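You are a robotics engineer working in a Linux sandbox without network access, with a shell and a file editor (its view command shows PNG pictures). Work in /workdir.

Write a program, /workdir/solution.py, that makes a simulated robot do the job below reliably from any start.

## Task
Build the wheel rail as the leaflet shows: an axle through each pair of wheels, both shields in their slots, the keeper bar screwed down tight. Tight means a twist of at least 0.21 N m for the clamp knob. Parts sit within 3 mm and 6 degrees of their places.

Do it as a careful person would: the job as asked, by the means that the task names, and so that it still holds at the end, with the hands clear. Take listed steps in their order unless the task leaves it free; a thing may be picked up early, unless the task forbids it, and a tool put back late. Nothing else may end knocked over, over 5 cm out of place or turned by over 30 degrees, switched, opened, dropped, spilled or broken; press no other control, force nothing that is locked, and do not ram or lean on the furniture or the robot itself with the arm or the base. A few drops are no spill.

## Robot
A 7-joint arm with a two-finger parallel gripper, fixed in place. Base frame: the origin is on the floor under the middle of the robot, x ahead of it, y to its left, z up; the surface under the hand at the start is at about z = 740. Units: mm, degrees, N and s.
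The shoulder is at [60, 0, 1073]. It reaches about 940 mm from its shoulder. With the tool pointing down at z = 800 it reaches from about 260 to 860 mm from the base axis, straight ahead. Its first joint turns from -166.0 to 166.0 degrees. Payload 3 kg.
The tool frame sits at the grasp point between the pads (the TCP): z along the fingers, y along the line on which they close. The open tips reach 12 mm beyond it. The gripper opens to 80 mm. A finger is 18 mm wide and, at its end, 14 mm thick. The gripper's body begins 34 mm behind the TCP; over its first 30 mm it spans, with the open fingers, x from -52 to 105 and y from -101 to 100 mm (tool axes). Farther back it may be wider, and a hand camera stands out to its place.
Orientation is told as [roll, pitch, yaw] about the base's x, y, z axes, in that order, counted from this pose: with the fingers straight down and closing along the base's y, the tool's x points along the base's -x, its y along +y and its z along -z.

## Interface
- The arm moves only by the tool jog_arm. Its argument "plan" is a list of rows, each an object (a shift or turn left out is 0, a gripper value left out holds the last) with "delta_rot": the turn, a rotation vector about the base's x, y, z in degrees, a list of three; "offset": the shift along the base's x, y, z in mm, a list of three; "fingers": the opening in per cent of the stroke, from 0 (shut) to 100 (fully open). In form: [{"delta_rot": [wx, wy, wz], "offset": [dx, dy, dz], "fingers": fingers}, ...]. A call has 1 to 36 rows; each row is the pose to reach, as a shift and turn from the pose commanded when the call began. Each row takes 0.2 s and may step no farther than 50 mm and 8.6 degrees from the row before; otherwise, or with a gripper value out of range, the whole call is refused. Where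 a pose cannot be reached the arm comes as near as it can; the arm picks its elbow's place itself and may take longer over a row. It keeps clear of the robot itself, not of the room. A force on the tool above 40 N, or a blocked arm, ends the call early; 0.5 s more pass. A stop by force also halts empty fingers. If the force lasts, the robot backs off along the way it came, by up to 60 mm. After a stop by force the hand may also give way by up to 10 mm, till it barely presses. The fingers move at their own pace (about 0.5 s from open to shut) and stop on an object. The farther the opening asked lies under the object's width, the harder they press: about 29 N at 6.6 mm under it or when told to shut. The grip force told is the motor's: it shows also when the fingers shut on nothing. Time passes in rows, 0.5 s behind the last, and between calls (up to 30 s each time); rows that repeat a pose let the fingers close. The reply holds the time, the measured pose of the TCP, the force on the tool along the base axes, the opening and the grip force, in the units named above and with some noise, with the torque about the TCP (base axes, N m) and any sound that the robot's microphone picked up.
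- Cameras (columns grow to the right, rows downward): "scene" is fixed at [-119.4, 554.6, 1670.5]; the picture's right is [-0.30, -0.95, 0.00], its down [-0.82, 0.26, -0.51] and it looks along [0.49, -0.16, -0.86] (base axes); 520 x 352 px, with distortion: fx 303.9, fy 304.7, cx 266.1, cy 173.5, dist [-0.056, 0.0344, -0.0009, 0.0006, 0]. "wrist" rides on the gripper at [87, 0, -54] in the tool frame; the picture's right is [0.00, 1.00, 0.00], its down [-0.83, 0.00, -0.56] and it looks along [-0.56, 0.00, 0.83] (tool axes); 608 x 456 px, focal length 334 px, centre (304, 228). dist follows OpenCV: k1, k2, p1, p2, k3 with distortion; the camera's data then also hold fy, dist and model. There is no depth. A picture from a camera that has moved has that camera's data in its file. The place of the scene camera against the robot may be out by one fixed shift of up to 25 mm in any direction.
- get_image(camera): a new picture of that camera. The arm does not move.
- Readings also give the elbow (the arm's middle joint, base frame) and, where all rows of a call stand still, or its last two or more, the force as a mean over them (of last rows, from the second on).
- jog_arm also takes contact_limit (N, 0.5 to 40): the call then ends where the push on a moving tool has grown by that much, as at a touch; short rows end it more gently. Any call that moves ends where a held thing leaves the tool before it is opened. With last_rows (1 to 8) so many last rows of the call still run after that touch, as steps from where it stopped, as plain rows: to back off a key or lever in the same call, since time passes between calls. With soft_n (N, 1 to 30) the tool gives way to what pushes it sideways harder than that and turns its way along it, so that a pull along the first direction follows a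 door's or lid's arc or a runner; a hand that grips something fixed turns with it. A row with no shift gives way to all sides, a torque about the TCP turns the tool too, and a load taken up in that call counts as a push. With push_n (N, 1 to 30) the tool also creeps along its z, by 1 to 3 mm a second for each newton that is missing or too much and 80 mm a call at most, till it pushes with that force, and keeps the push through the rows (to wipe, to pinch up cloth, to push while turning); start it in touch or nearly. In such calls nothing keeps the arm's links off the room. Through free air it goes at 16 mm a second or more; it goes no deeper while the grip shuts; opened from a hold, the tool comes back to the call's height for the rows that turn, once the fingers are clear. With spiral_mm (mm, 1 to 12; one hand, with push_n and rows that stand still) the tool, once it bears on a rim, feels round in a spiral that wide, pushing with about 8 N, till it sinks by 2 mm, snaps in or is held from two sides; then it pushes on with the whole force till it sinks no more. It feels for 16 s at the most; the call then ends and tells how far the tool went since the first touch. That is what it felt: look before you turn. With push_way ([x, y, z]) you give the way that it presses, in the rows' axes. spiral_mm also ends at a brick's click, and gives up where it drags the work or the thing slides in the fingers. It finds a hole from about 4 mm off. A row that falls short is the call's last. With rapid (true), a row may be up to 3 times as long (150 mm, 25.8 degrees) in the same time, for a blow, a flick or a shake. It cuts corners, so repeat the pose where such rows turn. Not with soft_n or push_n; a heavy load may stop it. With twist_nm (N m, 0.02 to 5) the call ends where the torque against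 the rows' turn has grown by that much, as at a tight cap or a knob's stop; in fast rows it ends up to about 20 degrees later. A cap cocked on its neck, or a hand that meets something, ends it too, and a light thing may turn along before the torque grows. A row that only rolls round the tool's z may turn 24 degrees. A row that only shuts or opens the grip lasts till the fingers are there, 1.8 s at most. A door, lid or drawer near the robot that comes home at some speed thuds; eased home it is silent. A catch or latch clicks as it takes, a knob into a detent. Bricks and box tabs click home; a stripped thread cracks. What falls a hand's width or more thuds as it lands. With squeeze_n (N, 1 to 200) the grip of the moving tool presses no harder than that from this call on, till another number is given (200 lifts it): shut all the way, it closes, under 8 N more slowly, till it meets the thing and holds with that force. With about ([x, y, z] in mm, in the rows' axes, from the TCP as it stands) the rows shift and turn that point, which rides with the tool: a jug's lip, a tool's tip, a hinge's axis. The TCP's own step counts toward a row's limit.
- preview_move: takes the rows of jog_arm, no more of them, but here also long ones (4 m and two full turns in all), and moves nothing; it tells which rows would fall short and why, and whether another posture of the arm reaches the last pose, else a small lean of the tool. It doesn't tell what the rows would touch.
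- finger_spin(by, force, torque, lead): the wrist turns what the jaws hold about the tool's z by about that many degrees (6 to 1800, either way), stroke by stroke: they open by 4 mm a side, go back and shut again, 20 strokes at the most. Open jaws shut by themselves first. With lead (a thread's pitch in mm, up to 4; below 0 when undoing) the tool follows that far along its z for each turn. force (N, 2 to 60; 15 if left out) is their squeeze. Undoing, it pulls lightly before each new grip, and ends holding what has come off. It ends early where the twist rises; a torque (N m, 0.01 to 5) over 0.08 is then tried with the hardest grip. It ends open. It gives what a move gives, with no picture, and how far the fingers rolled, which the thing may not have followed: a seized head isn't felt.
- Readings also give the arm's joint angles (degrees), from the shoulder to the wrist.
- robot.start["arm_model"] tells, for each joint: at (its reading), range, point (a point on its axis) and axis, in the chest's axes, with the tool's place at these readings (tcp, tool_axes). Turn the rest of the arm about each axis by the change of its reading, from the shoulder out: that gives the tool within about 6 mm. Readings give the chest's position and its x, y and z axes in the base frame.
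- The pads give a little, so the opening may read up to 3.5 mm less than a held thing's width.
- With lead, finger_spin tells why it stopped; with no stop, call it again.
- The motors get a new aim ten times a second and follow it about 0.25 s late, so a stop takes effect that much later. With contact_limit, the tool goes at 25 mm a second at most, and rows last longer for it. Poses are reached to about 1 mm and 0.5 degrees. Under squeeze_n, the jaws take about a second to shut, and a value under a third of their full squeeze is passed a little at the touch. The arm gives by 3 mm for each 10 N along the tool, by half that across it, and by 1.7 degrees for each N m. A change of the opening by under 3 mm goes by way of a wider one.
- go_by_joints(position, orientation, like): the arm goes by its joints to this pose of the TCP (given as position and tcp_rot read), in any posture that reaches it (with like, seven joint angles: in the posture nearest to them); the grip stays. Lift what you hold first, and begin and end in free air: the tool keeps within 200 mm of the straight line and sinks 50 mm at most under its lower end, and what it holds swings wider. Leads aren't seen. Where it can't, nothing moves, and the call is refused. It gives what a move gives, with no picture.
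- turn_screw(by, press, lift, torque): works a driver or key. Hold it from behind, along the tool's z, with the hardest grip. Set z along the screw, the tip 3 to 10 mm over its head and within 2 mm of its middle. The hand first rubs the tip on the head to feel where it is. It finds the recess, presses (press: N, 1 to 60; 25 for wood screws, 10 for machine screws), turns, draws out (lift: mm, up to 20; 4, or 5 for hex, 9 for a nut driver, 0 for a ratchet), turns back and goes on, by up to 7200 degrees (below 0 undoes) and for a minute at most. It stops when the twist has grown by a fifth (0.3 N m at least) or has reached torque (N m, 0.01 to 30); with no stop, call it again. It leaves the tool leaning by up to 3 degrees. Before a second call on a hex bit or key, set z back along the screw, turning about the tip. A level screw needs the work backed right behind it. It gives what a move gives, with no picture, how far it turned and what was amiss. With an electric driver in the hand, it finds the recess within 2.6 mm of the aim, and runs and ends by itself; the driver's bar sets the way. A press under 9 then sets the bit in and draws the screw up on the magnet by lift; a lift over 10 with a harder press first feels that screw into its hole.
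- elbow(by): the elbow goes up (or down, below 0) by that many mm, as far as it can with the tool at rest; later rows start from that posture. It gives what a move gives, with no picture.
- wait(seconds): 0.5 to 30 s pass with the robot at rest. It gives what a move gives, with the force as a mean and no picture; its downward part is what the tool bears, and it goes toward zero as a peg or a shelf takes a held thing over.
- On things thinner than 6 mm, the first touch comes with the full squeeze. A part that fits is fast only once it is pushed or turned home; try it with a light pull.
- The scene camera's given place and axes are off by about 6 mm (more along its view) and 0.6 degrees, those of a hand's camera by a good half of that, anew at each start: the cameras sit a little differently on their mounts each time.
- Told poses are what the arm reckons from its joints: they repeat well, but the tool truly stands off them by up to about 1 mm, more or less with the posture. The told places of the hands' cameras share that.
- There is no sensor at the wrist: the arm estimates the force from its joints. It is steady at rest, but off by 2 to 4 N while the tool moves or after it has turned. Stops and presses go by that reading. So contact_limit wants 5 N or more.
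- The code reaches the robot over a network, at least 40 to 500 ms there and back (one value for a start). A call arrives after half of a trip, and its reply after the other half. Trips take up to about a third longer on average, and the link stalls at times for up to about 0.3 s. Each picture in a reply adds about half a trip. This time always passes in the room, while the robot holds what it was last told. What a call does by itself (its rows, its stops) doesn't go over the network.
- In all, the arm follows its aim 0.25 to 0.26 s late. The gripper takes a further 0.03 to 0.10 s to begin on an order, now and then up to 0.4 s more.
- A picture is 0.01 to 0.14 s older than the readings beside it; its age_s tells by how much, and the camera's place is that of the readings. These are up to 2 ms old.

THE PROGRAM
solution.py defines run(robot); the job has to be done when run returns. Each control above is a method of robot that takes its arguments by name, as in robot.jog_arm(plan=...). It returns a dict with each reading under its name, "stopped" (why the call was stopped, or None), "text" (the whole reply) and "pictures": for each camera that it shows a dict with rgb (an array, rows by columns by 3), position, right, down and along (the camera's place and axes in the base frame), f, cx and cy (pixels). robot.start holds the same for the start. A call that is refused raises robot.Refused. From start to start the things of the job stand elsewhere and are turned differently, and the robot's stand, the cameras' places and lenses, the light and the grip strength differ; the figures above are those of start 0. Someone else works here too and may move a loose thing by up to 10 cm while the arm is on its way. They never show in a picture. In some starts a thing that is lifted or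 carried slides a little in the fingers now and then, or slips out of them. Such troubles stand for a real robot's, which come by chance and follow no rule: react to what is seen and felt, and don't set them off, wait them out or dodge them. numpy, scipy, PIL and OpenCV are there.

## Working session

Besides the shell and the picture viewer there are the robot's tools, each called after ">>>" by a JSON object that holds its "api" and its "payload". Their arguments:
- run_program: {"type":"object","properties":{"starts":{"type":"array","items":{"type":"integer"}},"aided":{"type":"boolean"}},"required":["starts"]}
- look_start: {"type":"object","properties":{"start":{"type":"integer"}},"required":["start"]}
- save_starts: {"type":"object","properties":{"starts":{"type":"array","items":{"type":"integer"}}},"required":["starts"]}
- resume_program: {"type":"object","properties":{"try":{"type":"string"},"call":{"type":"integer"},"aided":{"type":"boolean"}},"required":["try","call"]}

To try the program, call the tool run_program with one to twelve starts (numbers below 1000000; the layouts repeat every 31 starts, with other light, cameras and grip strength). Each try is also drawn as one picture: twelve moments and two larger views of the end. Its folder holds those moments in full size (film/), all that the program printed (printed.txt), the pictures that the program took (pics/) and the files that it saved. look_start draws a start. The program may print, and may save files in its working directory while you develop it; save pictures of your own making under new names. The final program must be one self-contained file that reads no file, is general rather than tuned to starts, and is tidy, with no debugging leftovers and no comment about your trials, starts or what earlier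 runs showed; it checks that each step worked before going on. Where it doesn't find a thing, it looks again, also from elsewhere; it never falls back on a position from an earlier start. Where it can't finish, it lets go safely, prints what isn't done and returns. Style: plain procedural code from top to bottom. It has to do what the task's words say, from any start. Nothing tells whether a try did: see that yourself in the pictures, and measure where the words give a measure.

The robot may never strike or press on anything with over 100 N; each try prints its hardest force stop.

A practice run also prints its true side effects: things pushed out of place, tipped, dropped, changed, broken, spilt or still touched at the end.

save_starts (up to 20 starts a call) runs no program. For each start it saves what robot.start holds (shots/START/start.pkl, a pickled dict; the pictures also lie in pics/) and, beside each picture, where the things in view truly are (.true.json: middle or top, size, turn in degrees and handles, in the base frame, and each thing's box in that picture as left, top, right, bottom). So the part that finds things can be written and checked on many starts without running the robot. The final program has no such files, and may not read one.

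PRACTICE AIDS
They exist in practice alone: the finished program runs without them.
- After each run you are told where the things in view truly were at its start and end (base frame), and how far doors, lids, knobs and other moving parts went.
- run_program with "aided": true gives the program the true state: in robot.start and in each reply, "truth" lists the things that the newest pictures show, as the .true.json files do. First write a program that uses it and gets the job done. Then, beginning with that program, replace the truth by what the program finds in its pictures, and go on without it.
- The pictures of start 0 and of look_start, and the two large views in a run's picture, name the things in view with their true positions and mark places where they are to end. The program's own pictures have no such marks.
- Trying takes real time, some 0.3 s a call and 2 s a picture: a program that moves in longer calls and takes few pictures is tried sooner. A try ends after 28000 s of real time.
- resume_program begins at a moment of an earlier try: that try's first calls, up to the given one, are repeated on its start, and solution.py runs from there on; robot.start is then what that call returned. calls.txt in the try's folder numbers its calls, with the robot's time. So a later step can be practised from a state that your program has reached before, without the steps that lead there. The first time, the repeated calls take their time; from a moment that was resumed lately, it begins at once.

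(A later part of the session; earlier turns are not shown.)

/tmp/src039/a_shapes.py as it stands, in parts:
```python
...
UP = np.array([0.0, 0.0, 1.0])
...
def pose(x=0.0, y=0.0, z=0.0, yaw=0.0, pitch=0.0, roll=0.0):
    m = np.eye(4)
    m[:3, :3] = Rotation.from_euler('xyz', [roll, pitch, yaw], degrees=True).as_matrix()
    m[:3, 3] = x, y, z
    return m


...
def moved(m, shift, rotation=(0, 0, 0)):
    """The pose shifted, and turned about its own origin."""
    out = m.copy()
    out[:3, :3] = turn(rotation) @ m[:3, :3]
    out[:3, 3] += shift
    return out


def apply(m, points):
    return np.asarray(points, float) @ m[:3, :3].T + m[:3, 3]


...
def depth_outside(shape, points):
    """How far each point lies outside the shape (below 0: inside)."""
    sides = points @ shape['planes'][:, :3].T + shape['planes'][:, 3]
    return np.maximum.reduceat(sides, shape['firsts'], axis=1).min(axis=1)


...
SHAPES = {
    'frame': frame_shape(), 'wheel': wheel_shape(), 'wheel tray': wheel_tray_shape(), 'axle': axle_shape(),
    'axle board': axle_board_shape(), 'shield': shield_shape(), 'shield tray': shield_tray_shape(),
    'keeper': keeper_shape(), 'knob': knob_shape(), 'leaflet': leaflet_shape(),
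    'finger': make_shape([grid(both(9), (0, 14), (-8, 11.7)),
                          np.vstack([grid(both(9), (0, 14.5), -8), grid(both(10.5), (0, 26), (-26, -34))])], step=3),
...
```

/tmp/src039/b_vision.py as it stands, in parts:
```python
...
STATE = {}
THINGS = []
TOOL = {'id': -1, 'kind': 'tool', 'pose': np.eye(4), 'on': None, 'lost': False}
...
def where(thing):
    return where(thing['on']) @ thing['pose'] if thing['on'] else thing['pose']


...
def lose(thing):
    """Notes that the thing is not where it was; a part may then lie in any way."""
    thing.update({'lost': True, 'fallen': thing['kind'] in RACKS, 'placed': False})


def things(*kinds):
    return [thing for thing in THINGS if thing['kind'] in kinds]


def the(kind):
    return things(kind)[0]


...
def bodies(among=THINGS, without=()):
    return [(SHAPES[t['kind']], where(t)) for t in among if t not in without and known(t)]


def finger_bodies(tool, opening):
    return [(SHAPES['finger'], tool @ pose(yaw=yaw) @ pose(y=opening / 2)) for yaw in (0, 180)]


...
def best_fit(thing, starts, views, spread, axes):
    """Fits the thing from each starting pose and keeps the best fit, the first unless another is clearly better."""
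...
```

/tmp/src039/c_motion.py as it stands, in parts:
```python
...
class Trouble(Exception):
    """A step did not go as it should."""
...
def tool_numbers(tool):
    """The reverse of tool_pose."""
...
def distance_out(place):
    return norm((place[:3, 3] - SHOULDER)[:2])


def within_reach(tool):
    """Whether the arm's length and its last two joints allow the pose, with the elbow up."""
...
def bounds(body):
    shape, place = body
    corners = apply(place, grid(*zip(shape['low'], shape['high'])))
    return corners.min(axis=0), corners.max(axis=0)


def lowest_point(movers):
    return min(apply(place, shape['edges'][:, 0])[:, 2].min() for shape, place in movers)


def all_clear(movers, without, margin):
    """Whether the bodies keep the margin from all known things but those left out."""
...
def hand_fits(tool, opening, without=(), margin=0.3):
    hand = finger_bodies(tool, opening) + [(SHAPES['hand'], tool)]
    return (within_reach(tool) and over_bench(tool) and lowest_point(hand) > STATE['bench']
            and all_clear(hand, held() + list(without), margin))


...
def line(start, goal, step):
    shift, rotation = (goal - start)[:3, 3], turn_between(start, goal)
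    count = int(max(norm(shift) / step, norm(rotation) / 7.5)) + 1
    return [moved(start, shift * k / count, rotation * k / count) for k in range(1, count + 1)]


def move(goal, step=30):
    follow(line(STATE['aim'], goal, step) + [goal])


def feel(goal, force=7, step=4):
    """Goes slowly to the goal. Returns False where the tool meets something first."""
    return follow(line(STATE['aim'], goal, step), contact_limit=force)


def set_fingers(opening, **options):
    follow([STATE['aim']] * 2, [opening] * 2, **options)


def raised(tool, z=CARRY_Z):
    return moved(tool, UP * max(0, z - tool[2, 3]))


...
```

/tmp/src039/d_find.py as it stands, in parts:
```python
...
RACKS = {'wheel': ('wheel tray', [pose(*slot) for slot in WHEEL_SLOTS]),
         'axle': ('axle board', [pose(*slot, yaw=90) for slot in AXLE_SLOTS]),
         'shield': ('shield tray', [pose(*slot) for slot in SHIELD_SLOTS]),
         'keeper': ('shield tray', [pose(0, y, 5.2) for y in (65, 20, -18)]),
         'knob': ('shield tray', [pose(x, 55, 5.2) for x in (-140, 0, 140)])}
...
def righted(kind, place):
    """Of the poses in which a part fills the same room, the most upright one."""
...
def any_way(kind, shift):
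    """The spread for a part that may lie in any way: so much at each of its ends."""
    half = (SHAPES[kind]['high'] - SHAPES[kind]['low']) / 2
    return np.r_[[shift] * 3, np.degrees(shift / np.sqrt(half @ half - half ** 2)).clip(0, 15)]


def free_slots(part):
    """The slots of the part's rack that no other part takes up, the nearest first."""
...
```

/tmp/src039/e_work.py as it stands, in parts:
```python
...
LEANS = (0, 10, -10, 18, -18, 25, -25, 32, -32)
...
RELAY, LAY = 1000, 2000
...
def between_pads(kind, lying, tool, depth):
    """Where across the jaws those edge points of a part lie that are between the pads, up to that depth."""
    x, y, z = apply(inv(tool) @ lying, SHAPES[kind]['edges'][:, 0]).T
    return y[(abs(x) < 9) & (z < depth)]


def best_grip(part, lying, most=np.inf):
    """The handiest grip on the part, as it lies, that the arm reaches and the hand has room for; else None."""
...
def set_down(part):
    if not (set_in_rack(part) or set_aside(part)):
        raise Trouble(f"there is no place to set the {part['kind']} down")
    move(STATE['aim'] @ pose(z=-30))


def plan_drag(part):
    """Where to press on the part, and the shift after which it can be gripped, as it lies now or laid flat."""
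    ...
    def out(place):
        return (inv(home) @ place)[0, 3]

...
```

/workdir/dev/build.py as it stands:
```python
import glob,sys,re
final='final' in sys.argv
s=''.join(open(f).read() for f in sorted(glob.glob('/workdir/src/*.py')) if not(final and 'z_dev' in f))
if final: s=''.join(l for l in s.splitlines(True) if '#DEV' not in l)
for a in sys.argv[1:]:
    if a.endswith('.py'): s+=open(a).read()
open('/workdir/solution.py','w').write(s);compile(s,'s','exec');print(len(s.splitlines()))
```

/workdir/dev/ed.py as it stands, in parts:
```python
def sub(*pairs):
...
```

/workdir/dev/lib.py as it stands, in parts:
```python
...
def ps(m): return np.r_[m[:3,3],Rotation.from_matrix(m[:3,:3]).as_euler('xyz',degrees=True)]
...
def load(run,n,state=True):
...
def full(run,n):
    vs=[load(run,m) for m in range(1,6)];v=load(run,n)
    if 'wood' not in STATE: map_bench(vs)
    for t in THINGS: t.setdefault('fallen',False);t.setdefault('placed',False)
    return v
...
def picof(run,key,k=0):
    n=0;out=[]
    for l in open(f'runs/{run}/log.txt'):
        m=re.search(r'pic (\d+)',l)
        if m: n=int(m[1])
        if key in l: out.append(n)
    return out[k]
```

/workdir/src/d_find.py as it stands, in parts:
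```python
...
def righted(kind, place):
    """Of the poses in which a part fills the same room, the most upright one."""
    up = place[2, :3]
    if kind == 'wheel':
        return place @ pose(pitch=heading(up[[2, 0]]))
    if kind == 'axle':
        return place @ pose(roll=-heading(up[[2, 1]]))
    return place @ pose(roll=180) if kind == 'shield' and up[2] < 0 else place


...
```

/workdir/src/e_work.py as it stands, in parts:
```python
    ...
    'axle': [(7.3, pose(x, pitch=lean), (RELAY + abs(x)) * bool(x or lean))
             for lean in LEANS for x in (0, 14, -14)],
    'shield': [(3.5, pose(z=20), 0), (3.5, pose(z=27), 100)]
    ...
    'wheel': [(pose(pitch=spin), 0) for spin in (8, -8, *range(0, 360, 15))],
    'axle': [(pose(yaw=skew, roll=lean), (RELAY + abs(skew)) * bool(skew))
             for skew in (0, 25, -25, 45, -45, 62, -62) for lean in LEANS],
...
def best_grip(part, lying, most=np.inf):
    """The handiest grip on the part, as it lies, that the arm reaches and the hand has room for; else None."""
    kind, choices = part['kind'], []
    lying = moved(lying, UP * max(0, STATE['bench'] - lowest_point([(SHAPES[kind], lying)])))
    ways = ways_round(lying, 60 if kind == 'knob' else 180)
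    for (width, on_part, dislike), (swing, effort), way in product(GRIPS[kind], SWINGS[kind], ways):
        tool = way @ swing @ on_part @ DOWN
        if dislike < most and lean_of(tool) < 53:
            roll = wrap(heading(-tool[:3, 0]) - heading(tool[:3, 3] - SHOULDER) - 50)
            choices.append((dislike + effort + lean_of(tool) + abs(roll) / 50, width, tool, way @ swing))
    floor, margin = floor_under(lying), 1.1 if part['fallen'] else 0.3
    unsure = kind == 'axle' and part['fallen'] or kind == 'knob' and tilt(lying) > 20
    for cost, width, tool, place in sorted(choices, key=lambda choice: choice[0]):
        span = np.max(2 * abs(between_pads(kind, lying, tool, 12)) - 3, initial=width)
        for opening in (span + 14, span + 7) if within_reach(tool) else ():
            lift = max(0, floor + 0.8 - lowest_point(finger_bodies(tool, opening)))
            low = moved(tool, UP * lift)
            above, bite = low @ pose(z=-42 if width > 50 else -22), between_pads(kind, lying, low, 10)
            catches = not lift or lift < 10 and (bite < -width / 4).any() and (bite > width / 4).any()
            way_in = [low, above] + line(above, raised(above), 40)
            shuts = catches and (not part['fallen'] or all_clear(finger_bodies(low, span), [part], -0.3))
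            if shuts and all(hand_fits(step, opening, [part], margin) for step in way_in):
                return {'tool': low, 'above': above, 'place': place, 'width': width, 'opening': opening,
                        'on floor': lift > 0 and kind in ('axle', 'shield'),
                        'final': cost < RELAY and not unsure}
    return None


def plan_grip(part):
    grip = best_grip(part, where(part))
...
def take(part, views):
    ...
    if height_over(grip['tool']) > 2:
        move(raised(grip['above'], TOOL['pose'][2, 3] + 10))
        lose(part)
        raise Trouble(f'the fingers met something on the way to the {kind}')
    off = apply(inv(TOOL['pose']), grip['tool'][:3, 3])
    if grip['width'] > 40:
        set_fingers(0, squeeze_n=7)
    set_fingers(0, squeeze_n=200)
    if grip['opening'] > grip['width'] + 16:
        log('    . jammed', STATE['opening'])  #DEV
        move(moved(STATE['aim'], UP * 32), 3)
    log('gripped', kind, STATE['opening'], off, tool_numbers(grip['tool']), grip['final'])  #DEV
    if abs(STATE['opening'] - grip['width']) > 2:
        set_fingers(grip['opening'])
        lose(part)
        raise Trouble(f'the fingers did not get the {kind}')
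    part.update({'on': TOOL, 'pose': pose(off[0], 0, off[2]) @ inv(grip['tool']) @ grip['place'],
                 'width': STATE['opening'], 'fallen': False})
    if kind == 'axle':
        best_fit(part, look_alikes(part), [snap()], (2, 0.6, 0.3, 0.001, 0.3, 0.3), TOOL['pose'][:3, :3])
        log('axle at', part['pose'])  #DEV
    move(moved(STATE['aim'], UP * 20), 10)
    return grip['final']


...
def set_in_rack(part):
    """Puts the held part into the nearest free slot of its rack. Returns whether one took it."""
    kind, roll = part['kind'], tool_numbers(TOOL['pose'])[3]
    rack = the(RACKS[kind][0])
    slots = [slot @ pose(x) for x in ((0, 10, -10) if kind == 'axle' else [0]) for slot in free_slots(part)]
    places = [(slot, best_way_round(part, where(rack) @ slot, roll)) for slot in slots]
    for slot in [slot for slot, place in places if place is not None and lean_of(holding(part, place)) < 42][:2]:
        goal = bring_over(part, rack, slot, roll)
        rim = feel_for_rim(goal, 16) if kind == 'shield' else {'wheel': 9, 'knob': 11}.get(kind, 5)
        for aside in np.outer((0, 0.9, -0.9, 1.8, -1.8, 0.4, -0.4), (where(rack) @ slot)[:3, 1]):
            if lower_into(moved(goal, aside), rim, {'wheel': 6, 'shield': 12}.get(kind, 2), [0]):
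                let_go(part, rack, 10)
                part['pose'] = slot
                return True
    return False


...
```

View /workdir/view/a.png

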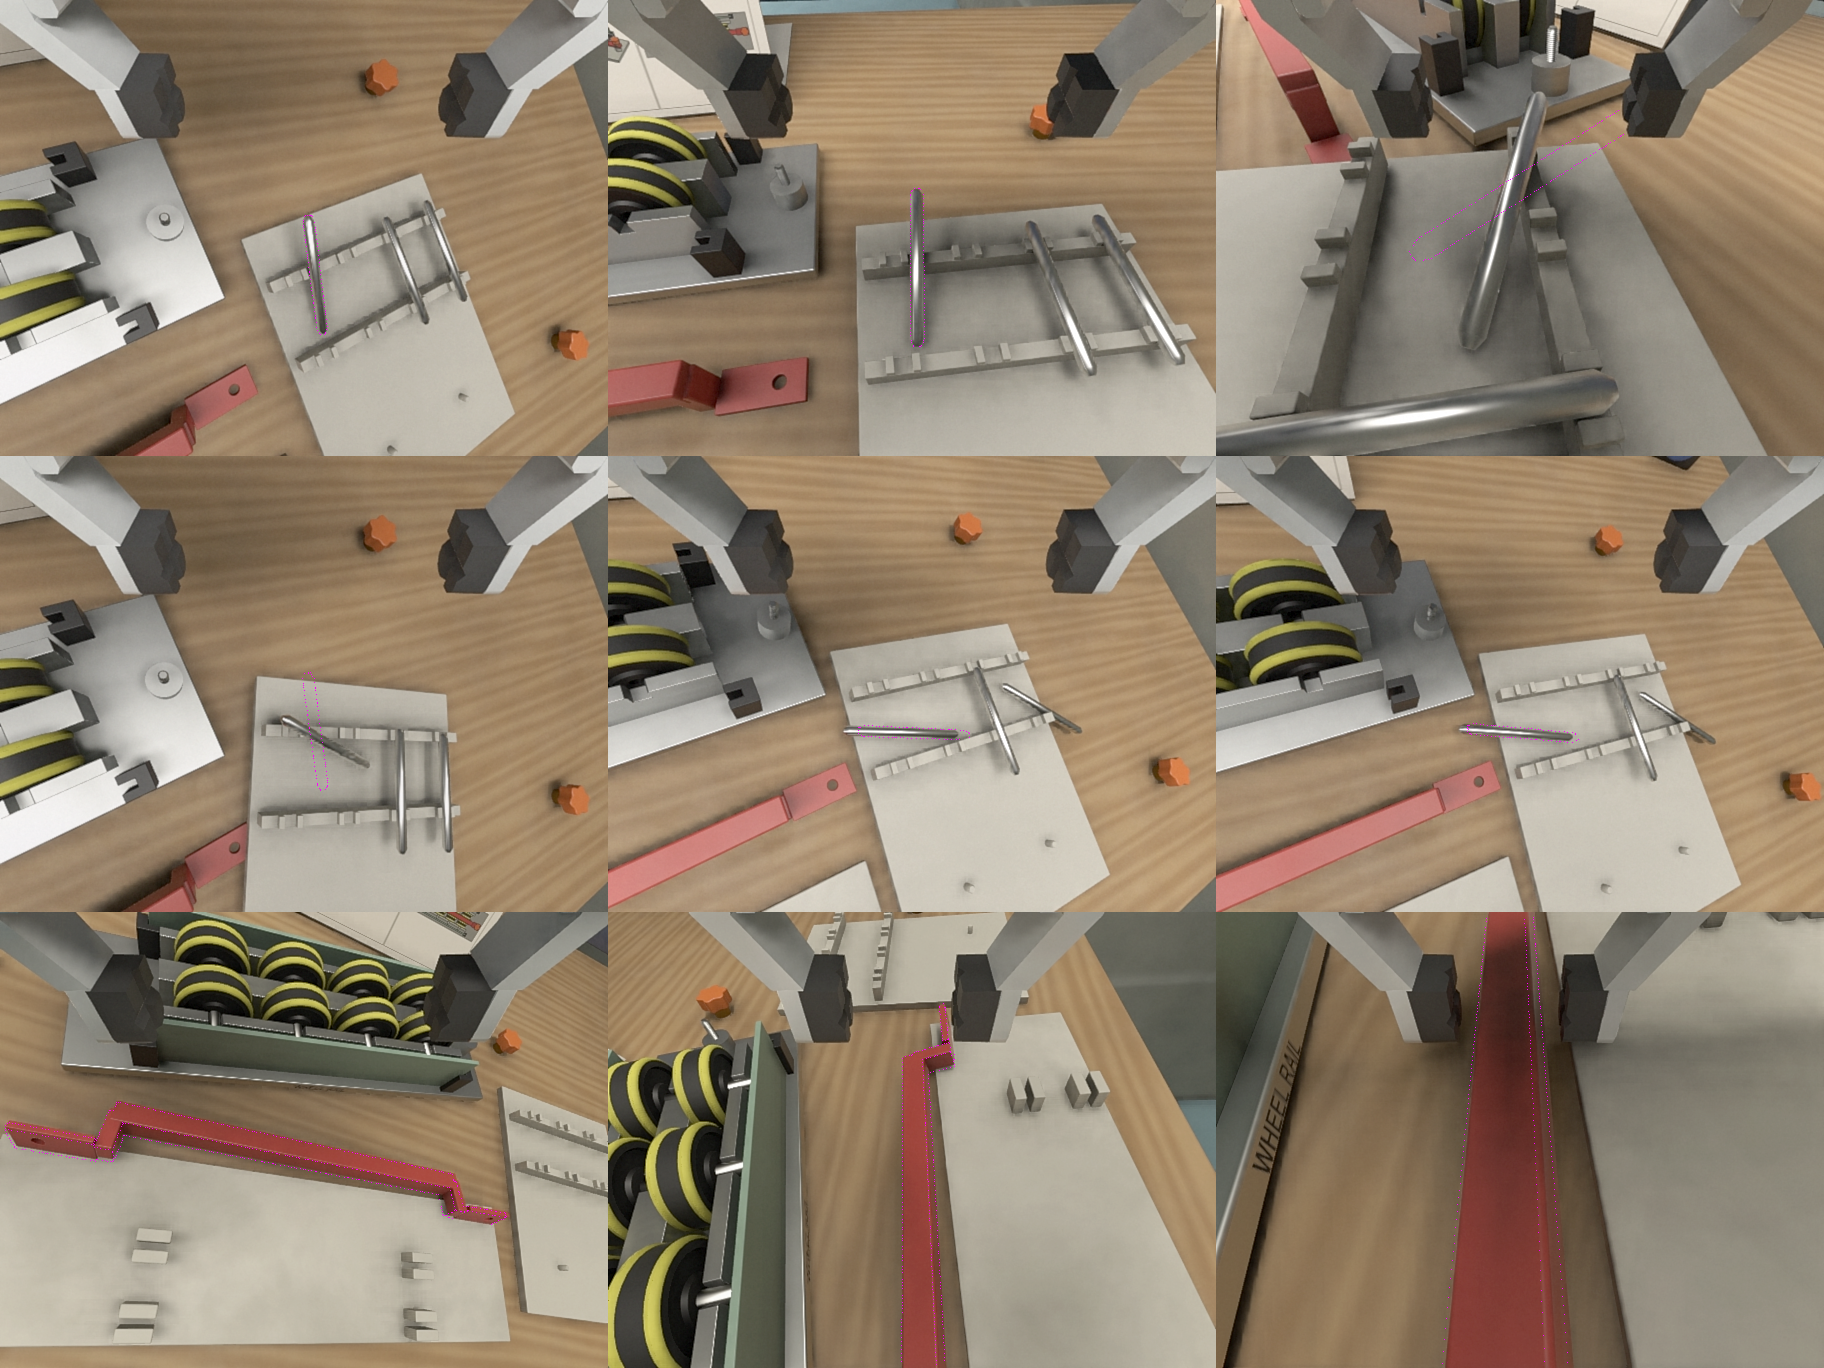

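```bash
cd /workdir && cat dev/ed.py; ls dev; cat dev/t_seek2.py | head -40; python -c "import mujoco" 2>&1 | tail -1
```

```text
def sub(*pairs):
    import glob
    for a,b in zip(pairs[::2],pairs[1::2]):
        key=a[0] if isinstance(a,tuple) else a
        hits=[f for f in sorted(glob.glob('/workdir/src/*.py')) for _ in range(open(f).read().count(key))]
        if len(hits)!=1: print('!! SKIPPED',len(hits),key[:70]);continue
        s=open(hits[0]).read()
        if isinstance(a,tuple):
            i=s.index(a[0]);j=s.index(a[1],i+1) if a[1] else len(s);s=s[:i]+b+s[j:]
        else: s=s.replace(a,b)
        open(hits[0],'w').write(s)
base.py
build.py
drops.py
ed.py
ev.sh
exp0.py
exp1.py
fast.py
frame.pkl
inject.py
lib.py
m2.pkl
meas.py
mont.py
ortho_all.py
rec.sh
resume.py
run_note.txt
shields.py
show.py
slips.py
t.py
t_axle.py
t_fall.py
t_find.py
t_meas.py
t_pads.py
t_plan.py
t_seek.py
t_seek2.py
t_tread.py
tri.py
exec(open('dev/lib.py').read())
import re
cases=[]
for run in sorted(glob.glob('runs/02[2-9]_*')+glob.glob('runs/0[3-9]*')):
    if not os.path.exists(run+'/log.txt'): continue
    pics=[]
    for l in open(run+'/log.txt'):
        m=re.search(r'pic (\d+)',l)
        if m: pics.append(int(m[1]))
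        m=re.search(r'sought (\w+) True \[(.*)\]',l)
        if m:
            v=list(map(float,m[2].split()))
            if (not cases or norm(np.subtract(cases[-1][3][:3],v[:3]))>25) and v[0]<950: cases.append((run[5:],pics[-3:],m[1],v))
cases+=[('023_start11',[59,60,61],'axle',[447,437,763,0,0,0]),('030_start1',[73,74,75],'shield',[375,398,742,90,0,-45]),('030_start2',[71,72,73],'shield',[449,364,742,90,0,-40]),
('030_start7',[61,62,63],'axle',[597,328,744,0,0,19]),('030_start7',[53,54,55],'axle',[590,325,744,0,0,7]),('030_start12',[58,59,60],'axle',[830,358,744,0,0,-133]),('030_start15',[43,44,45],'axle',[687,361,744,0,0,-125])]
cases=[c for c in cases if c[0]!='036_start5' or c[2]!='knob']+[('036_start5',[176,177,178],'knob',[402,332,758,90,0,0]),('036_start5',[152,153,154],'knob',[490,480,790,0,0,0])]
cases=[c for c in cases if c[2] in sys.argv[1:]]
log=lambda *a:0
out=[]
for k,(run,ns,kind,v) in enumerate(cases):
    try: vs=[load(run,n) for n in ns]; full(run,ns[-1])
    except Exception as e: continue
    part=min([t for t in things(kind) if not t['placed']],key=lambda t:(not t['lost'] and not t['fallen'],norm(where(t)[:3,3]-v[:3])));lose(part);part['on']=None;part['pose']=OUT_OF_SIGHT
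    t=time.time();ok=locate_fallen(part,vs,[]); d=norm(where(part)[:3,3]-v[:3])
    out.append(int(d) if ok else -1)
    if not ok or d>3: print(run,ns[-1],kind,sum(project(w,[v[:3]])[1][0] for w in vs),np.round(v).astype(int),ps(where(part)).round().astype(int) if ok else None)
print(out,round(time.time()-t,1))
```

```bash
cd /workdir && for r in runs/039_start{129,134,140,141,145}; do echo $r; grep "sought\|TROUBLE\|====\|gripped\|dragging" $r/log.txt | awk '{ if ($2=="TROUBLE") on=1; if (on) print; if ($2=="====") on=0}' | cut -c1-130; done
```

```text
runs/039_start129
188 TROUBLE the wheel has slipped out of the fingers [473.1 537.8 881.2 -179.9 0.30 -46.7] 0.00
209 sought wheel True [375.1 600.8 768.0 0.06 0.00 133.6]
228 gripped wheel 19.70 [-0.73 0.50 0.11] [678.3 62.3 789.3 71.3 0.02 0.00] True
241 ==== DONE 8 wheel
320 TROUBLE the axle has slipped out of the fingers [686.3 191.0 881.4 -179.9 0.10 -134.6] 0.00
327 sought axle False [713.1 141.6 766.3 0.00 -0.00 46.1]
340 gripped axle 7.00 [0.26 0.26 -0.08] [668.5 12.2 766.3 33.9 0.00 -0.00] True
362 ==== DONE 11 axle
runs/039_start134
73 TROUBLE the wheel has slipped out of the fingers [372.9 454.8 882.3 179.8 0.10 -48.4] 0.00
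96 sought wheel True [242.2 569.9 750.9 89.6 0.00 124.7]
119 gripped wheel 54.80 [0.04 0.15 0.05] [598.2 72.3 761.9 52.3 -0.49 -0.30] False
144 sought wheel True [327.2 708.3 748.7 88.5 0.00 -45.4]
164 gripped wheel 55.20 [0.19 0.60 0.42] [756.9 69.3 753.9 50.2 0.66 1.49] False
186 sought wheel True [327.3 707.7 751.3 -87.8 -0.00 4.72]
208 gripped wheel 55.00 [0.26 -0.32 0.29] [757.2 69.4 756.5 -95.1 -34.2 1.78] False
237 sought wheel True [299.5 622.4 768.9 -0.21 0.00 61.9]
252 gripped wheel 19.60 [-0.29 -0.11 -0.22] [666.8 68.9 790.0 -7.20 0.12 -0.19] True
266 ==== DONE 2 wheel
301 TROUBLE the wheel has slipped out of the fingers [174.6 577.1 880.9 -179.9 0.00 -26.5] 0.00
324 sought wheel False [87.8 602.8 779.3 0.00 -0.00 -20.0]
342 gripped wheel 19.60 [0.20 0.20 0.04] [603.8 87.3 800.3 72.4 -0.00 0.00] True
356 ==== DONE 4 wheel
runs/039_start140
199 TROUBLE the wheel has slipped out of the fingers [559.4 558.1 820.8 179.9 0.00 -91.0] 0.00
209 sought wheel False [559.2 558.5 779.6 0.00 0.00 -90.9]
225 gripped wheel 19.80 [-0.62 0.11 -0.32] [749.0 48.2 800.6 39.8 0.00 -0.00] True
240 ==== DONE 7 wheel
319 TROUBLE the axle has slipped out of the fingers [587.9 -51.7 882.0 -179.7 -0.10 -172.7] 0.00
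340 sought axle True [561.8 -134.6 768.6 -0.00 4.09 -178.1]
359 gripped axle 7.00 [-0.36 -0.06 -0.30] [519.6 -15.0 768.5 16.9 -2.93 -5.18] False
379 gripped axle 6.80 [-0.19 0.30 -0.30] [507.5 -10.1 766.6 15.4 -0.00 -0.00] True
406 ==== DONE 10 axle
459 TROUBLE the axle has slipped out of the fingers [614.5 -39.6 882.6 -179.9 -0.20 -169.6] 0.00
481 sought axle True [557.1 -158.0 768.4 -0.00 -4.12 -138.5]
503 gripped axle 6.80 [0.29 0.62 0.10] [529.1 -16.3 767.6 57.8 -3.45 2.13] False
524 gripped axle 7.00 [0.61 0.27 0.29] [507.6 -10.1 766.6 15.3 -0.00 -0.00] True
550 ==== DONE 12 axle
runs/039_start141
710 TROUBLE the fingers did not get the knob [643.0 36.6 761.7 179.9 0.10 -142.6] 38.90
735 sought knob True [655.7 -27.1 739.5 -1.83 -0.11 38.6]
766 gripped knob 24.80 [-0.22 -0.08 -0.37] [595.8 -2.55 761.9 40.9 -0.93 -1.19] True
934 ==== DONE 17 knob
runs/039_start145
148 TROUBLE the wheel has slipped out of the fingers [313.9 629.5 881.4 179.9 0.10 -56.7] 0.00
170 sought wheel True [256.0 687.3 757.0 -69.7 0.00 28.3]
192 gripped wheel 55.20 [0.29 0.03 0.18] [715.6 74.2 760.7 50.7 -25.1 16.5] False
226 gripped wheel 19.60 [0.26 -0.16 0.18] [650.5 89.6 800.0 25.6 0.00 -0.00] True
239 ==== DONE 6 wheel
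422 TROUBLE the shield has slipped out of the fingers [273.7 347.3 808.6 179.8 -0.10 -48.1] 0.00
431 sought shield False [274.6 345.9 768.0 0.00 0.00 -48.4]
451 gripped shield 3.20 [0.24 0.52 -0.01] [407.0 58.2 788.5 73.6 0.00 -0.00] True
476 ==== DONE 13 shield
```

```bash
cd /workdir && cat dev/t_plan.py | head -30; cat dev/resume.py; cat > /tmp/e.py <<'E'
exec(open('dev/ed.py').read())
sub("""             for lean in LEANS for x in (0, 14, -14)],""","""             for lean in LEANS for x in (0, 12, -12, 24, -24, 36, -36)],""",
"""(RELAY + abs(skew)) * bool(skew))""","""(RELAY + 3 * abs(skew)) * bool(skew))""",
"""    slots = [slot @ pose(x) for x in ((0, 10, -10) if kind == 'axle' else [0]) for slot in free_slots(part)]""",
"""    shifts = (0, 5, -5, 10, -10, 14, -14) if kind == 'axle' else [0]
    slots = [slot @ pose(x) for x in shifts for slot in free_slots(part)]""",
("        span = np.max(2 * abs(between_pads","    return None\n\n\ndef plan_grip"),
"""        span = np.max(2 * abs(between_pads(kind, lying, tool, 12)), initial=width)
        for opening in np.add(max(span - 3, width), (14, 7)) if within_reach(tool) else ():
            lift = max(0, floor + 0.8 - lowest_point(finger_bodies(tool, opening)))
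            low = moved(tool, UP * lift)
            above, bite = low @ pose(z=-42 if width > 50 else -22), between_pads(kind, lying, low, 10)
            catches = not lift or lift < 10 and (bite < -width / 4).any() and (bite > width / 4).any()
            closing = np.linspace(span, width, 4) if part['fallen'] else ()
            shuts = catches and all(all_clear(finger_bodies(low, gap), [part], -0.3) for gap in closing)
            way_in = [low, above] + line(above, raised(above), 40)
            if shuts and all(hand_fits(step, opening, [part], margin) for step in way_in):
                return {'tool': low, 'above': above, 'opening': opening, 'width': width, 'place': way @ swing,
                        'wedged width': span if kind in ('keeper', 'knob') else width, 'wedged place': way,
                        'swings': span > width + 2, 'on floor': lift > 0 and kind in ('axle', 'shield'),
                        'final': cost < RELAY and not unsure}
""",
"abs(roll) / 50, width, tool, way @ swing))","abs(roll) / 50, width, tool, way, swing))",
"for cost, width, tool, place in sorted(choices","for cost, width, tool, way, swing in sorted(choices",
)
E
python /tmp/e.py
```

```text
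exec(open('dev/lib.py').read())
def stretch(tool):
    lj = tool[:3, 3] - 207 * tool[:3, 2] - SHOULDER; al = lj @ tool[:3, 2]
    return np.hypot(al, norm(lj - al * tool[:3, 2]) - 88)
for run in sys.argv[1:]:
    run=os.path.basename(run);full(run,10)
    for t in THINGS: t.setdefault('placed',False);t.setdefault('fallen',False)
    out=[]
    for kind in ('wheel','axle','shield','keeper','knob'):
        for p in sorted(things(kind),key=lambda t:distance_out(where(t))):
            t0=time.time()
            try:
                g=plan_grip(p);n=tool_numbers(g['tool'])
                if norm(n[4:])>1 or not g['final']: out.append('%s r%d roll%d lean(%d,%d) s%d %s %.1fs'%(kind,n[0],n[3],n[4],n[5],stretch(g['tool']),'' if g['final'] else 'RELAY',time.time()-t0))
            except Trouble as e: out.append('FAIL %s r%d %.1fs'%(kind,distance_out(where(p)),time.time()-t0))
            p['lost']=True
    print(run,' | '.join(out))
"""python dev/resume.py 014_start19 PIC [extra.py] -> builds solution.py, prints the call number"""
import sys,base64,os
run,n=sys.argv[1],int(sys.argv[2])
open('/tmp/res.py','w').write('RESUME=%r\n'%base64.b64encode(open(f'/workdir/runs/{run}/v{n:03d}.pkl','rb').read()))
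os.system('python /workdir/dev/build.py /tmp/res.py '+' '.join(sys.argv[3:]))
import glob
L=[l for l in open(f'/workdir/runs/{run}/calls.txt') if 'get_image' in l and 'scene' not in l]
t=float([l for l in open(f'/workdir/runs/{run}/log.txt') if l.strip().endswith(f'pic {n}')][0].split()[0])
print(min(L,key=lambda l:abs(float(l.split()[1])-t)))
```

```bash
cd /workdir && cat > /tmp/e.py <<'E'
exec(open('dev/ed.py').read())
sub(("                return {'tool': low, 'above': above, 'opening'","    return None\n\n\ndef plan_grip"),
"""                return {'tool': low, 'above': above, 'opening': opening, 'width': width, 'place': way @ swing,
                        'span': span, 'lying': way, 'on floor': lift > 0 and kind in ('axle', 'shield'),
                        'final': cost < RELAY and not unsure}
""",
("    if grip['opening'] > grip['width'] + 16:","    if kind == 'axle':\n        best_fit(part, look_alikes"),
"""    skewed = grip['span'] > grip['width'] + 1.5
    if skewed:
        log('    . jammed', STATE['opening'])  #DEV
        move(moved(STATE['aim'], UP * 32), 3)
    log('gripped', kind, STATE['opening'], off, tool_numbers(grip['tool']), grip['span'], grip['final'])  #DEV
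    wedged = kind in ('keeper', 'knob') and skewed and grip['width'] + 1 < STATE['opening'] < grip['span'] + 2
    if abs(STATE['opening'] - grip['width']) > 2 and not wedged:
        if skewed and STATE['opening'] > 2:
            feel(grip['tool'])
        set_fingers(grip['opening'])
        lose(part)
        raise Trouble(f'the fingers did not get the {kind}')
    in_fingers = pose(off[0], 0, off[2]) @ inv(grip['tool']) @ grip['lying' if wedged else 'place']
    part.update({'on': TOOL, 'pose': in_fingers, 'width': STATE['opening'], 'fallen': False})
""",
"    return grip['final']\n","    return grip['final'] and not wedged\n")
E
python /tmp/e.py
cat > dev/settle.py <<'E'
"""quasi-static settling of a part, for offline planning tests"""
from scipy.optimize import minimize
def dense(shape):
    return shape['edges'][:,0]
def settle(part,start,rng,com=(0,0,0),iters=260,slide=1.0):
    kind=part['kind'];shape=SHAPES[kind];P=dense(shape);P=P[rng.permutation(len(P))[:500]]
    obs=[(s,p,inv(p)) for s,p in bodies(without=[part]) if (lambda b:(abs(start[:2,3]-(b[0]+b[1])[:2]/2)<(b[1]-b[0])[:2]/2+shape['high'][0]+60).all())(bounds((s,p)))]
    O=np.vstack([apply(p,dense(s)) for s,p,_ in obs]+[np.zeros((0,3))])
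    def free(m):
        W=apply(m,P)
        if W[:,2].min()<STATE['bench']: return False
        for s,p,ip in obs:
            q=apply(ip,W);q=q[((q>s['low'])&(q<s['high'])).all(1)]
            if len(q) and depth_outside(s,q).min()<-.1: return False
        q=apply(inv(m),O);q=q[((q>shape['low'])&(q<shape['high'])).all(1)]
        return not(len(q) and depth_outside(shape,q).min()<-.1)
    m=start@pose(*com);back=pose(*-np.array(com,float))
    while free(moved(m,-UP*2)@back): m=moved(m,-UP*2)
    sp=any_way(kind,1.0)
    for i in range(iters*4):
        st=rng.choice([.3,1,3]);d=rng.normal(0,1,6)*sp*st*(rng.random(6)<.6);d[2]=-abs(d[2])-.02*st
        if norm(d[:2])*slide>-d[2]: d[:2]*=-d[2]/norm(d[:2])/slide
        n=moved(m,d[:3],m[:3,:3]@d[3:])
        if free(n@back): m=n
    return m@back,free
E
cat > dev/mk_axles.py <<'E'
exec(open('dev/lib.py').read());exec(open('dev/settle.py').read())
log=lambda *a:0
rng=np.random.default_rng(int(sys.argv[1]));out=[]
runs=[r[5:] for r in sorted(glob.glob('runs/035_*')+glob.glob('runs/039_*'))]
for k in range(int(sys.argv[2])):
    run=rng.choice(runs)
    try: n=picof(run,'gripped axle',int(rng.integers(4)));full(run,n)
    except Exception: continue
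    if any(t['fallen'] for t in THINGS): continue
    part=min([t for t in things('axle') if not t['placed']],key=lambda t:norm((where(t)-TOOL['pose'])[:2,3]))
    a=where(part);d=where(the('frame'))[:3,3]-a[:3,3];d[2]=0;d/=norm(d)
    s=moved(a,UP*90+d*rng.exponential(45)+np.r_[rng.normal(0,14,2),0],(0,0,rng.normal(0,35)))
    m,free=settle(part,s,rng,slide=.3)
    if rng.random()<.6:
        side=rng.choice([-1,1]);lim=rng.exponential(40)
        for i in range(int(lim)):
            w=np.cross(UP,m[:3,0]);c=[moved(m,side*w+UP*.02,(0,0,r)) for r in (0,1.2,-1.2)]
            c=[x for x in c if free(x)]
            if not c: break
            m=c[0]
        m,_=settle(part,m,rng,slide=.3,iters=120)
    out.append((run,n,part['id'],righted('axle',m)))
pickle.dump(out,open(f'/tmp/axles{sys.argv[1]}.pkl','wb'));print(len(out),time.time()-t0)
E
export OMP_NUM_THREADS=1; (python dev/mk_axles.py 1 70 & python dev/mk_axles.py 2 70; wait)
```

```text
66 32.04788064956665
70 35.16274309158325
```

```bash
cd /workdir && cat > dev/t_grips.py <<'E'
exec(open('dev/lib.py').read())
log=lambda *a:0
from collections import Counter
C=Counter();T=[]
for f in sys.argv[1:]:
  for k,(run,n,i,m) in enumerate(pickle.load(open(f,'rb'))):
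    full(run,n);part=THINGS[i];part.update({'on':None,'pose':m,'fallen':True,'lost':False});kind=part['kind']
    rack=the(RACKS[kind][0]);rel=ps(inv(where(rack))@m).round().astype(int);relf=ps(inv(where(the('frame')))@m).round().astype(int)
    t=time.time();g=best_grip(part,m);T.append(time.time()-t)
    if g is None:
        try: plan_drag(part);res='drag'
        except Trouble: res='NONE'
    else:
        res='final' if g['final'] else 'relay';res+=' skew'*bool(g['span']>g['width']+6)
        if not g['final']:
            TOOL['pose']=raised(g['tool']);part.update({'on':TOOL,'pose':inv(g['tool'])@g['place'],'width':g['width'],'fallen':False})
            class Done(Exception):pass
            def bring_over(*a): raise Done('rack')
            def travel(*a): raise Done('aside')
            try: set_down(part)
            except Done as e: res+=' '+str(e)
            except Trouble: res+=' NOPLACE'
    C[res]+=1
    if 'N' in res or 'drag' in res or 'skew' in res: print(f[-8:-4],k,run,res,'rack',rel,'frame',relf,'r%d'%distance_out(m),'%.0fs'%(time.time()-t))
print(C,np.percentile(T,[50,90,100]))
E
export OMP_NUM_THREADS=1; (python dev/t_grips.py /tmp/axles1.pkl > /tmp/o1 & python dev/t_grips.py /tmp/axles2.pkl >/tmp/o2; wait); cat /tmp/o1 /tmp/o2
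```

```text
Still running in the background as job /tmp/bash_jobs.1000/554e3dd3f552 (pid 13199).
```

```bash
sleep 120; cat /tmp/o1 /tmp/o2; ps aux | grep t_grips | head -3
```

```text
agent    13327  0.0  0.0   4320  2676 ?        S    08:24   0:00 grep t_grips
```

```bash
cd /workdir && pkill -INT -f t_grips; sleep 2; cat /tmp/o1 /tmp/o2; tail -12 /tmp/bash_jobs.1000/554e3dd3f552/stderr | cut -c1-150
```

```text
les2 0 039_start140 NONE rack [ -7  -8  23   0  16 132] frame [ 302 -185   23    0   16  123] r518 7s
les2 5 035_start104 drag rack [-26 -19  12   0   0   3] frame [ 290 -165   12    0    0  -18] r595 166s
les2 10 035_start99 relay skew rack rack [  3  15  23   0 -15 126] frame [366 -62  23   0 -15 131] r654 2s
les2 11 039_start138 relay skew rack rack [ 12  14  22   0 -14 139] frame [344  50  22   0 -14 140] r741 4s
les2 19 035_start121 drag rack [-46 -10  12   0   0 163] frame [332  34  12   0   0 162] r558 100s
les2 20 035_start112 NONE rack [-21  -6  20   0  11  38] frame [303   0  20   0  11  36] r685 6s
les2 22 039_start138 relay skew rack rack [-30 -14  22   0  13  39] frame [304  22  22   0  13  40] r697 4s
les2 25 039_start136 drag rack [-139   35    4    0    0   85] frame [213 -18   4   0   0  90] r694 5s
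les2 27 039_start145 drag rack [-100   31    4    0    0   97] frame [271 -41   4   0   0  99] r590 5s
les2 28 035_start101 drag rack [-98  -5   4   0   0  86] frame [225  17   4   0   0  97] r624 158s
les2 31 039_start137 drag rack [-68  -1  12   0   0  31] frame [249  33  12   0   0  44] r760 81s
les2 33 035_start113 relay skew rack rack [ 39  15  23   0 -15  57] frame [374  78  23   0 -15  55] r771 2s
les2 37 039_start138 drag rack [-16  10  12   0   0 164] frame [317  45  12   0   0 165] r725 152s
    shuts = catches and all(all_clear(finger_bodies(low, gap), [part], -0.3) for gap in closing)
                            ~~~~~~~~~^^^^^^^^^^^^^^^^^^^^^^^^^^^^^^^^^^^^^^^
  File "/workdir/src/c_motion.py", line 87, in all_clear
    if too_near(mover, body, margin):
       ~~~~~~~~^^^^^^^^^^^^^^^^^^^^^
  File "/workdir/src/c_motion.py", line 65, in too_near
    if len(points) and depth_outside(other_shape, points).min() < margin:
                       ~~~~~~~~~~~~~^^^^^^^^^^^^^^^^^^^^^
  File "/workdir/src/a_shapes.py", line 93, in depth_outside
    return np.maximum.reduceat(sides, shape['firsts'], axis=1).min(axis=1)
           ~~~~~~~~~~~~~~~~~~~^^^^^^^^^^^^^^^^^^^^^^^^^^^^^^^^
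KeyboardInterrupt
```

```bash
cd /workdir && for r in runs/03[0-9]_*; do grep "sought\|dragging" $r/log.txt 2>/dev/null | awk -v r=$r '{ if ($2=="dragging") {print r, p; print "    ", $0; nx=1} else {if (nx) print "     ->", $0; nx=0; p=$0}}'; done | cut -c1-130 | tail -60; grep -A9 "dragging" runs/039_start124/log.txt | head -22 | cut -c1-200
```

```text
     -> 861 sought shield True [476.7 245.1 742.0 -89.3 -0.20 -34.4]
runs/036_start22 1012 sought shield True [397.1 327.0 742.0 -89.9 -0.02 141.5]
     1012 dragging [397.1 327.0 756.9 180.0 0.00 -128.5] [52.0 -60.8 0.00]
     -> 1070 sought shield True [448.5 268.1 741.9 90.0 -0.05 -38.5]
runs/036_start26 494 sought axle True [639.7 201.4 750.5 0.00 0.37 -59.0]
     494 dragging [639.7 201.4 767.8 180.0 0.00 -149.0] [0.32 20.0 0.00]
     -> 543 sought axle True [637.6 217.3 750.3 0.00 0.85 -58.4]
runs/036_start26 543 sought axle True [637.6 217.3 750.3 0.00 0.85 -58.4]
     543 dragging [631.6 213.6 767.9 -180.0 0.00 -178.4] [17.5 9.74 0.01]
     -> 592 sought axle True [645.8 221.8 750.3 0.00 1.50 -57.9]
runs/036_start26 592 sought axle True [645.8 221.8 750.3 0.00 1.50 -57.9]
     592 dragging [639.8 218.1 768.4 180.0 0.00 152.1] [5.46 19.2 0.00]
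     -> 632 sought axle True [648.7 235.6 750.1 -0.00 0.89 -58.0]
runs/036_start26 632 sought axle True [648.7 235.6 750.1 -0.00 0.89 -58.0]
     632 dragging [648.7 235.6 767.8 -180.0 0.00 -178.0] [0.32 20.0 0.00]
     -> 669 sought axle True [645.8 250.3 748.4 -0.00 -8.57 -58.1]
runs/036_start5 423 sought axle True [649.2 247.9 743.6 0.00 -0.00 38.9]
     423 dragging [631.3 233.4 760.6 180.0 0.00 -51.1] [-12.8 15.3 -0.01]
     -> 471 sought axle True [639.0 260.2 744.7 -0.00 0.32 39.3]
runs/036_start5 654 sought shield True [428.2 391.5 741.5 -89.9 0.01 132.0]
     654 dragging [428.2 391.5 756.5 180.0 0.00 -168.0] [11.5 16.4 -0.00]
     -> 682 sought shield True [457.6 389.1 741.7 -89.5 0.03 131.7]
runs/036_start5 682 sought shield True [457.6 389.1 741.7 -89.5 0.03 131.7]
     682 dragging [457.6 389.1 756.8 180.0 0.00 -138.3] [-48.6 104.2 -0.06]
     -> 747 sought shield True [410.8 492.2 741.7 -89.4 -0.03 129.4]
runs/036_start5 1183 sought knob True [490.6 483.5 788.0 13.1 0.74 3.06]
     1183 dragging [490.8 480.6 826.5 180.0 0.00 -176.9] [-18.9 6.44 -0.01]
     -> 1220 sought knob True [491.0 479.6 789.6 -5.80 -3.92 45.8]
runs/036_start5 1272 sought knob True [493.7 483.4 788.9 -17.1 8.63 162.4]
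     1272 dragging [491.0 480.5 828.5 180.0 0.00 -17.6] [-18.9 6.43 -0.01]
     -> 1311 sought knob True [499.1 488.0 798.3 -61.9 -2.92 129.8]
runs/037_start10 94 sought knob True [547.7 198.4 752.0 88.2 -0.96 135.2]
     94 dragging [556.5 207.1 778.8 180.0 0.00 -44.8] [37.7 -24.5 0.03]
     -> 127 sought knob True [569.6 182.8 752.0 88.1 -56.7 138.5]
runs/037_start10 127 sought knob True [569.6 182.8 752.0 88.1 -56.7 138.5]
     127 dragging [578.0 191.9 778.7 180.0 0.00 -41.5] [6.17 19.0 -0.00]
     -> 159 sought knob True [571.7 186.6 752.6 -89.6 59.1 -43.0]
runs/037_start10 159 sought knob True [571.7 186.6 752.6 -89.6 59.1 -43.0]
     159 dragging [580.2 195.5 778.7 180.0 0.00 137.0] [42.8 -13.8 0.03]
     -> 192 sought knob True [586.0 183.3 752.1 -89.1 0.02 -42.9]
runs/037_start10 192 sought knob True [586.0 183.3 752.1 -89.1 0.02 -42.9]
     192 dragging [594.3 192.4 778.5 180.0 0.00 137.1] [13.4 -14.8 0.01]
     -> 219 sought knob True [599.1 170.4 752.3 -88.3 60.4 -41.2]
runs/037_start14 110 sought knob True [630.3 348.1 770.4 98.4 -25.0 9.47]
     110 dragging [633.0 336.2 796.4 -180.0 0.00 -170.5] [42.8 -14.0 0.01]
     -> 146 sought knob True [653.1 356.2 760.0 50.5 -50.7 37.8]
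runs/037_start4 212 sought knob True [778.0 83.1 751.4 86.8 -0.53 81.0]
     212 dragging [790.2 81.1 778.7 -180.0 0.00 -99.0] [62.0 -50.5 0.02]
     -> 252 sought knob True [813.8 72.7 763.0 -177.1 -1.26 -62.4]
runs/039_start124 581 sought axle True [587.8 233.5 750.8 -0.00 -1.27 115.7]
     581 dragging [587.8 233.5 768.7 180.0 0.00 25.7] [-45.6 65.7 0.00]
     -> 637 sought axle True [583.0 243.1 750.1 -0.00 -0.67 115.9]
runs/039_start124 637 sought axle True [583.0 243.1 750.1 -0.00 -0.67 115.9]
     637 dragging [583.0 243.1 767.6 180.0 0.00 -64.1] [-25.6 37.0 0.00]
     -> 689 sought axle True [574.9 259.2 750.9 0.00 -0.92 116.1]
runs/039_start124 689 sought axle True [574.9 259.2 750.9 0.00 -0.92 116.1]
     689 dragging [574.9 259.2 768.6 180.0 0.00 -63.9] [-11.4 16.4 0.00]
     -> 741 sought axle True [571.8 264.7 752.0 0.00 -0.00 116.7]
runs/039_start124 741 sought axle True [571.8 264.7 752.0 0.00 -0.00 116.7]
     741 dragging [571.8 264.7 769.0 180.0 0.00 -63.3] [-6.75 18.8 0.00]
581 dragging [587.8 233.5 768.7 180.0 0.00 25.7] [-45.6 65.7 0.00]
618     . 29  [587.5 233.4 793.5] [-0.28 -0.08 -0.20] [-0.18 -0.09 0.09] [-3.0, -1.2, -1.5] 0.00 0.00 24.90 [4, 33, 17, 119, -20, 29, -168] 
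620     . 6 {'contact_limit': 9} [587.8 233.6 771.9] [0.02 0.12 0.20] [-0.18 -0.09 0.09] [-0.2, 0.4, 0.3] 0.08 0.00 25.20 [5, 36, 16, 118, -21, 27, -167] 
622     . 15 {'contact_limit': 7} [587.9 233.3 768.1] [0.12 -0.18 24.4] [-0.18 -0.09 0.09] [-0.4, 0.8, -0.4] -0.11 0.00 25.00 [5, 36, 16, 118, -21, 27, -166] ["stopped in row 5: the force on the tool 
623     . 2  [588.8 233.8 768.2] [0.90 0.50 3.10] [0.18 -0.14 0.00] [-0.2, 0.4, 6.6] -0.05 0.00 24.40 [5, 36, 16, 118, -21, 27, -166] 
625     . 20 {'contact_limit': 20} [579.6 246.8 768.2] [37.1 -52.4 2.17] [0.17 0.04 -0.20] [-0.9, -0.4, 1.1] -0.03 0.00 24.90 [6, 36, 16, 119, -22, 27, -165] ["stopped in row 6: the force on the tool 
632     . 29  [630.9 176.7 921.6] [-0.12 -0.35 -0.30] [0.02 0.27 -0.04] [3.6, 1.7, -0.9] 0.18 79.60 0.00 [12, 29, 0, 98, 16, 72, -21] 
632   pic 99
634     . 6  [690.5 275.7 922.8] [0.01 -0.34 -0.40] [-0.00 -0.00 -0.06] [4.4, 2.7, -0.9] 0.07 79.60 0.00 [24, 56, -2, 51, 1, 98, 0] 
634   pic 100
--
637 dragging [583.0 243.1 767.6 180.0 0.00 -64.1] [-25.6 37.0 0.00]
672     . 18  [583.2 243.1 792.9] [0.16 -0.03 0.28] [0.04 -0.09 -0.03] [1.0, 0.8, -0.6] 0.01 0.00 24.10 [16, 31, 7, 120, -8, 28, -85] 
674     . 6 {'contact_limit': 9} [583.1 242.8 770.9] [0.06 -0.33 0.28] [0.04 -0.09 -0.13] [-1.6, -0.1, 0.0] 0.02 0.00 23.80 [17, 34, 7, 119, -9, 26, -84] 
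676     . 15 {'contact_limit': 7} [583.9 243.3 768.4] [0.86 0.17 25.8] [0.04 -0.09 -0.13] [1.3, 1.7, -0.2] 0.10 0.00 24.30 [17, 35, 7, 119, -9, 25, -84] ["stopped in row 5: the force on the tool chang
677     . 2  [583.9 243.3 768.2] [0.00 0.00 2.80] [0.09 -0.18 0.00] [1.7, 0.5, 4.5] 0.12 0.00 23.80 [17, 35, 7, 119, -9, 25, -84] 
679     . 12 {'contact_limit': 20} [571.2 260.9 768.1] [12.9 -19.4 1.86] [0.06 -0.13 -0.10] [0.1, -1.1, 2.4] -0.12 0.00 23.90 [19, 34, 7, 120, -9, 25, -81] ["stopped in row 8: the force on the tool ch
684     . 18  [627.5 187.1 921.8] [0.18 -0.41 -0.10] [0.15 0.23 0.07] [3.0, -0.3, -0.7] 0.02 79.60 0.00 [12, 29, 1, 98, 16, 72, -21] 
684   pic 102
686     . 6  [684.9 287.8 922.9] [-0.03 0.20 -0.30] [-0.12 -0.17 0.16] [2.4, -1.2, 0.7] -0.01 79.60 0.00 [25, 56, -1, 51, 0, 98, 0] 
686   pic 103
--
```

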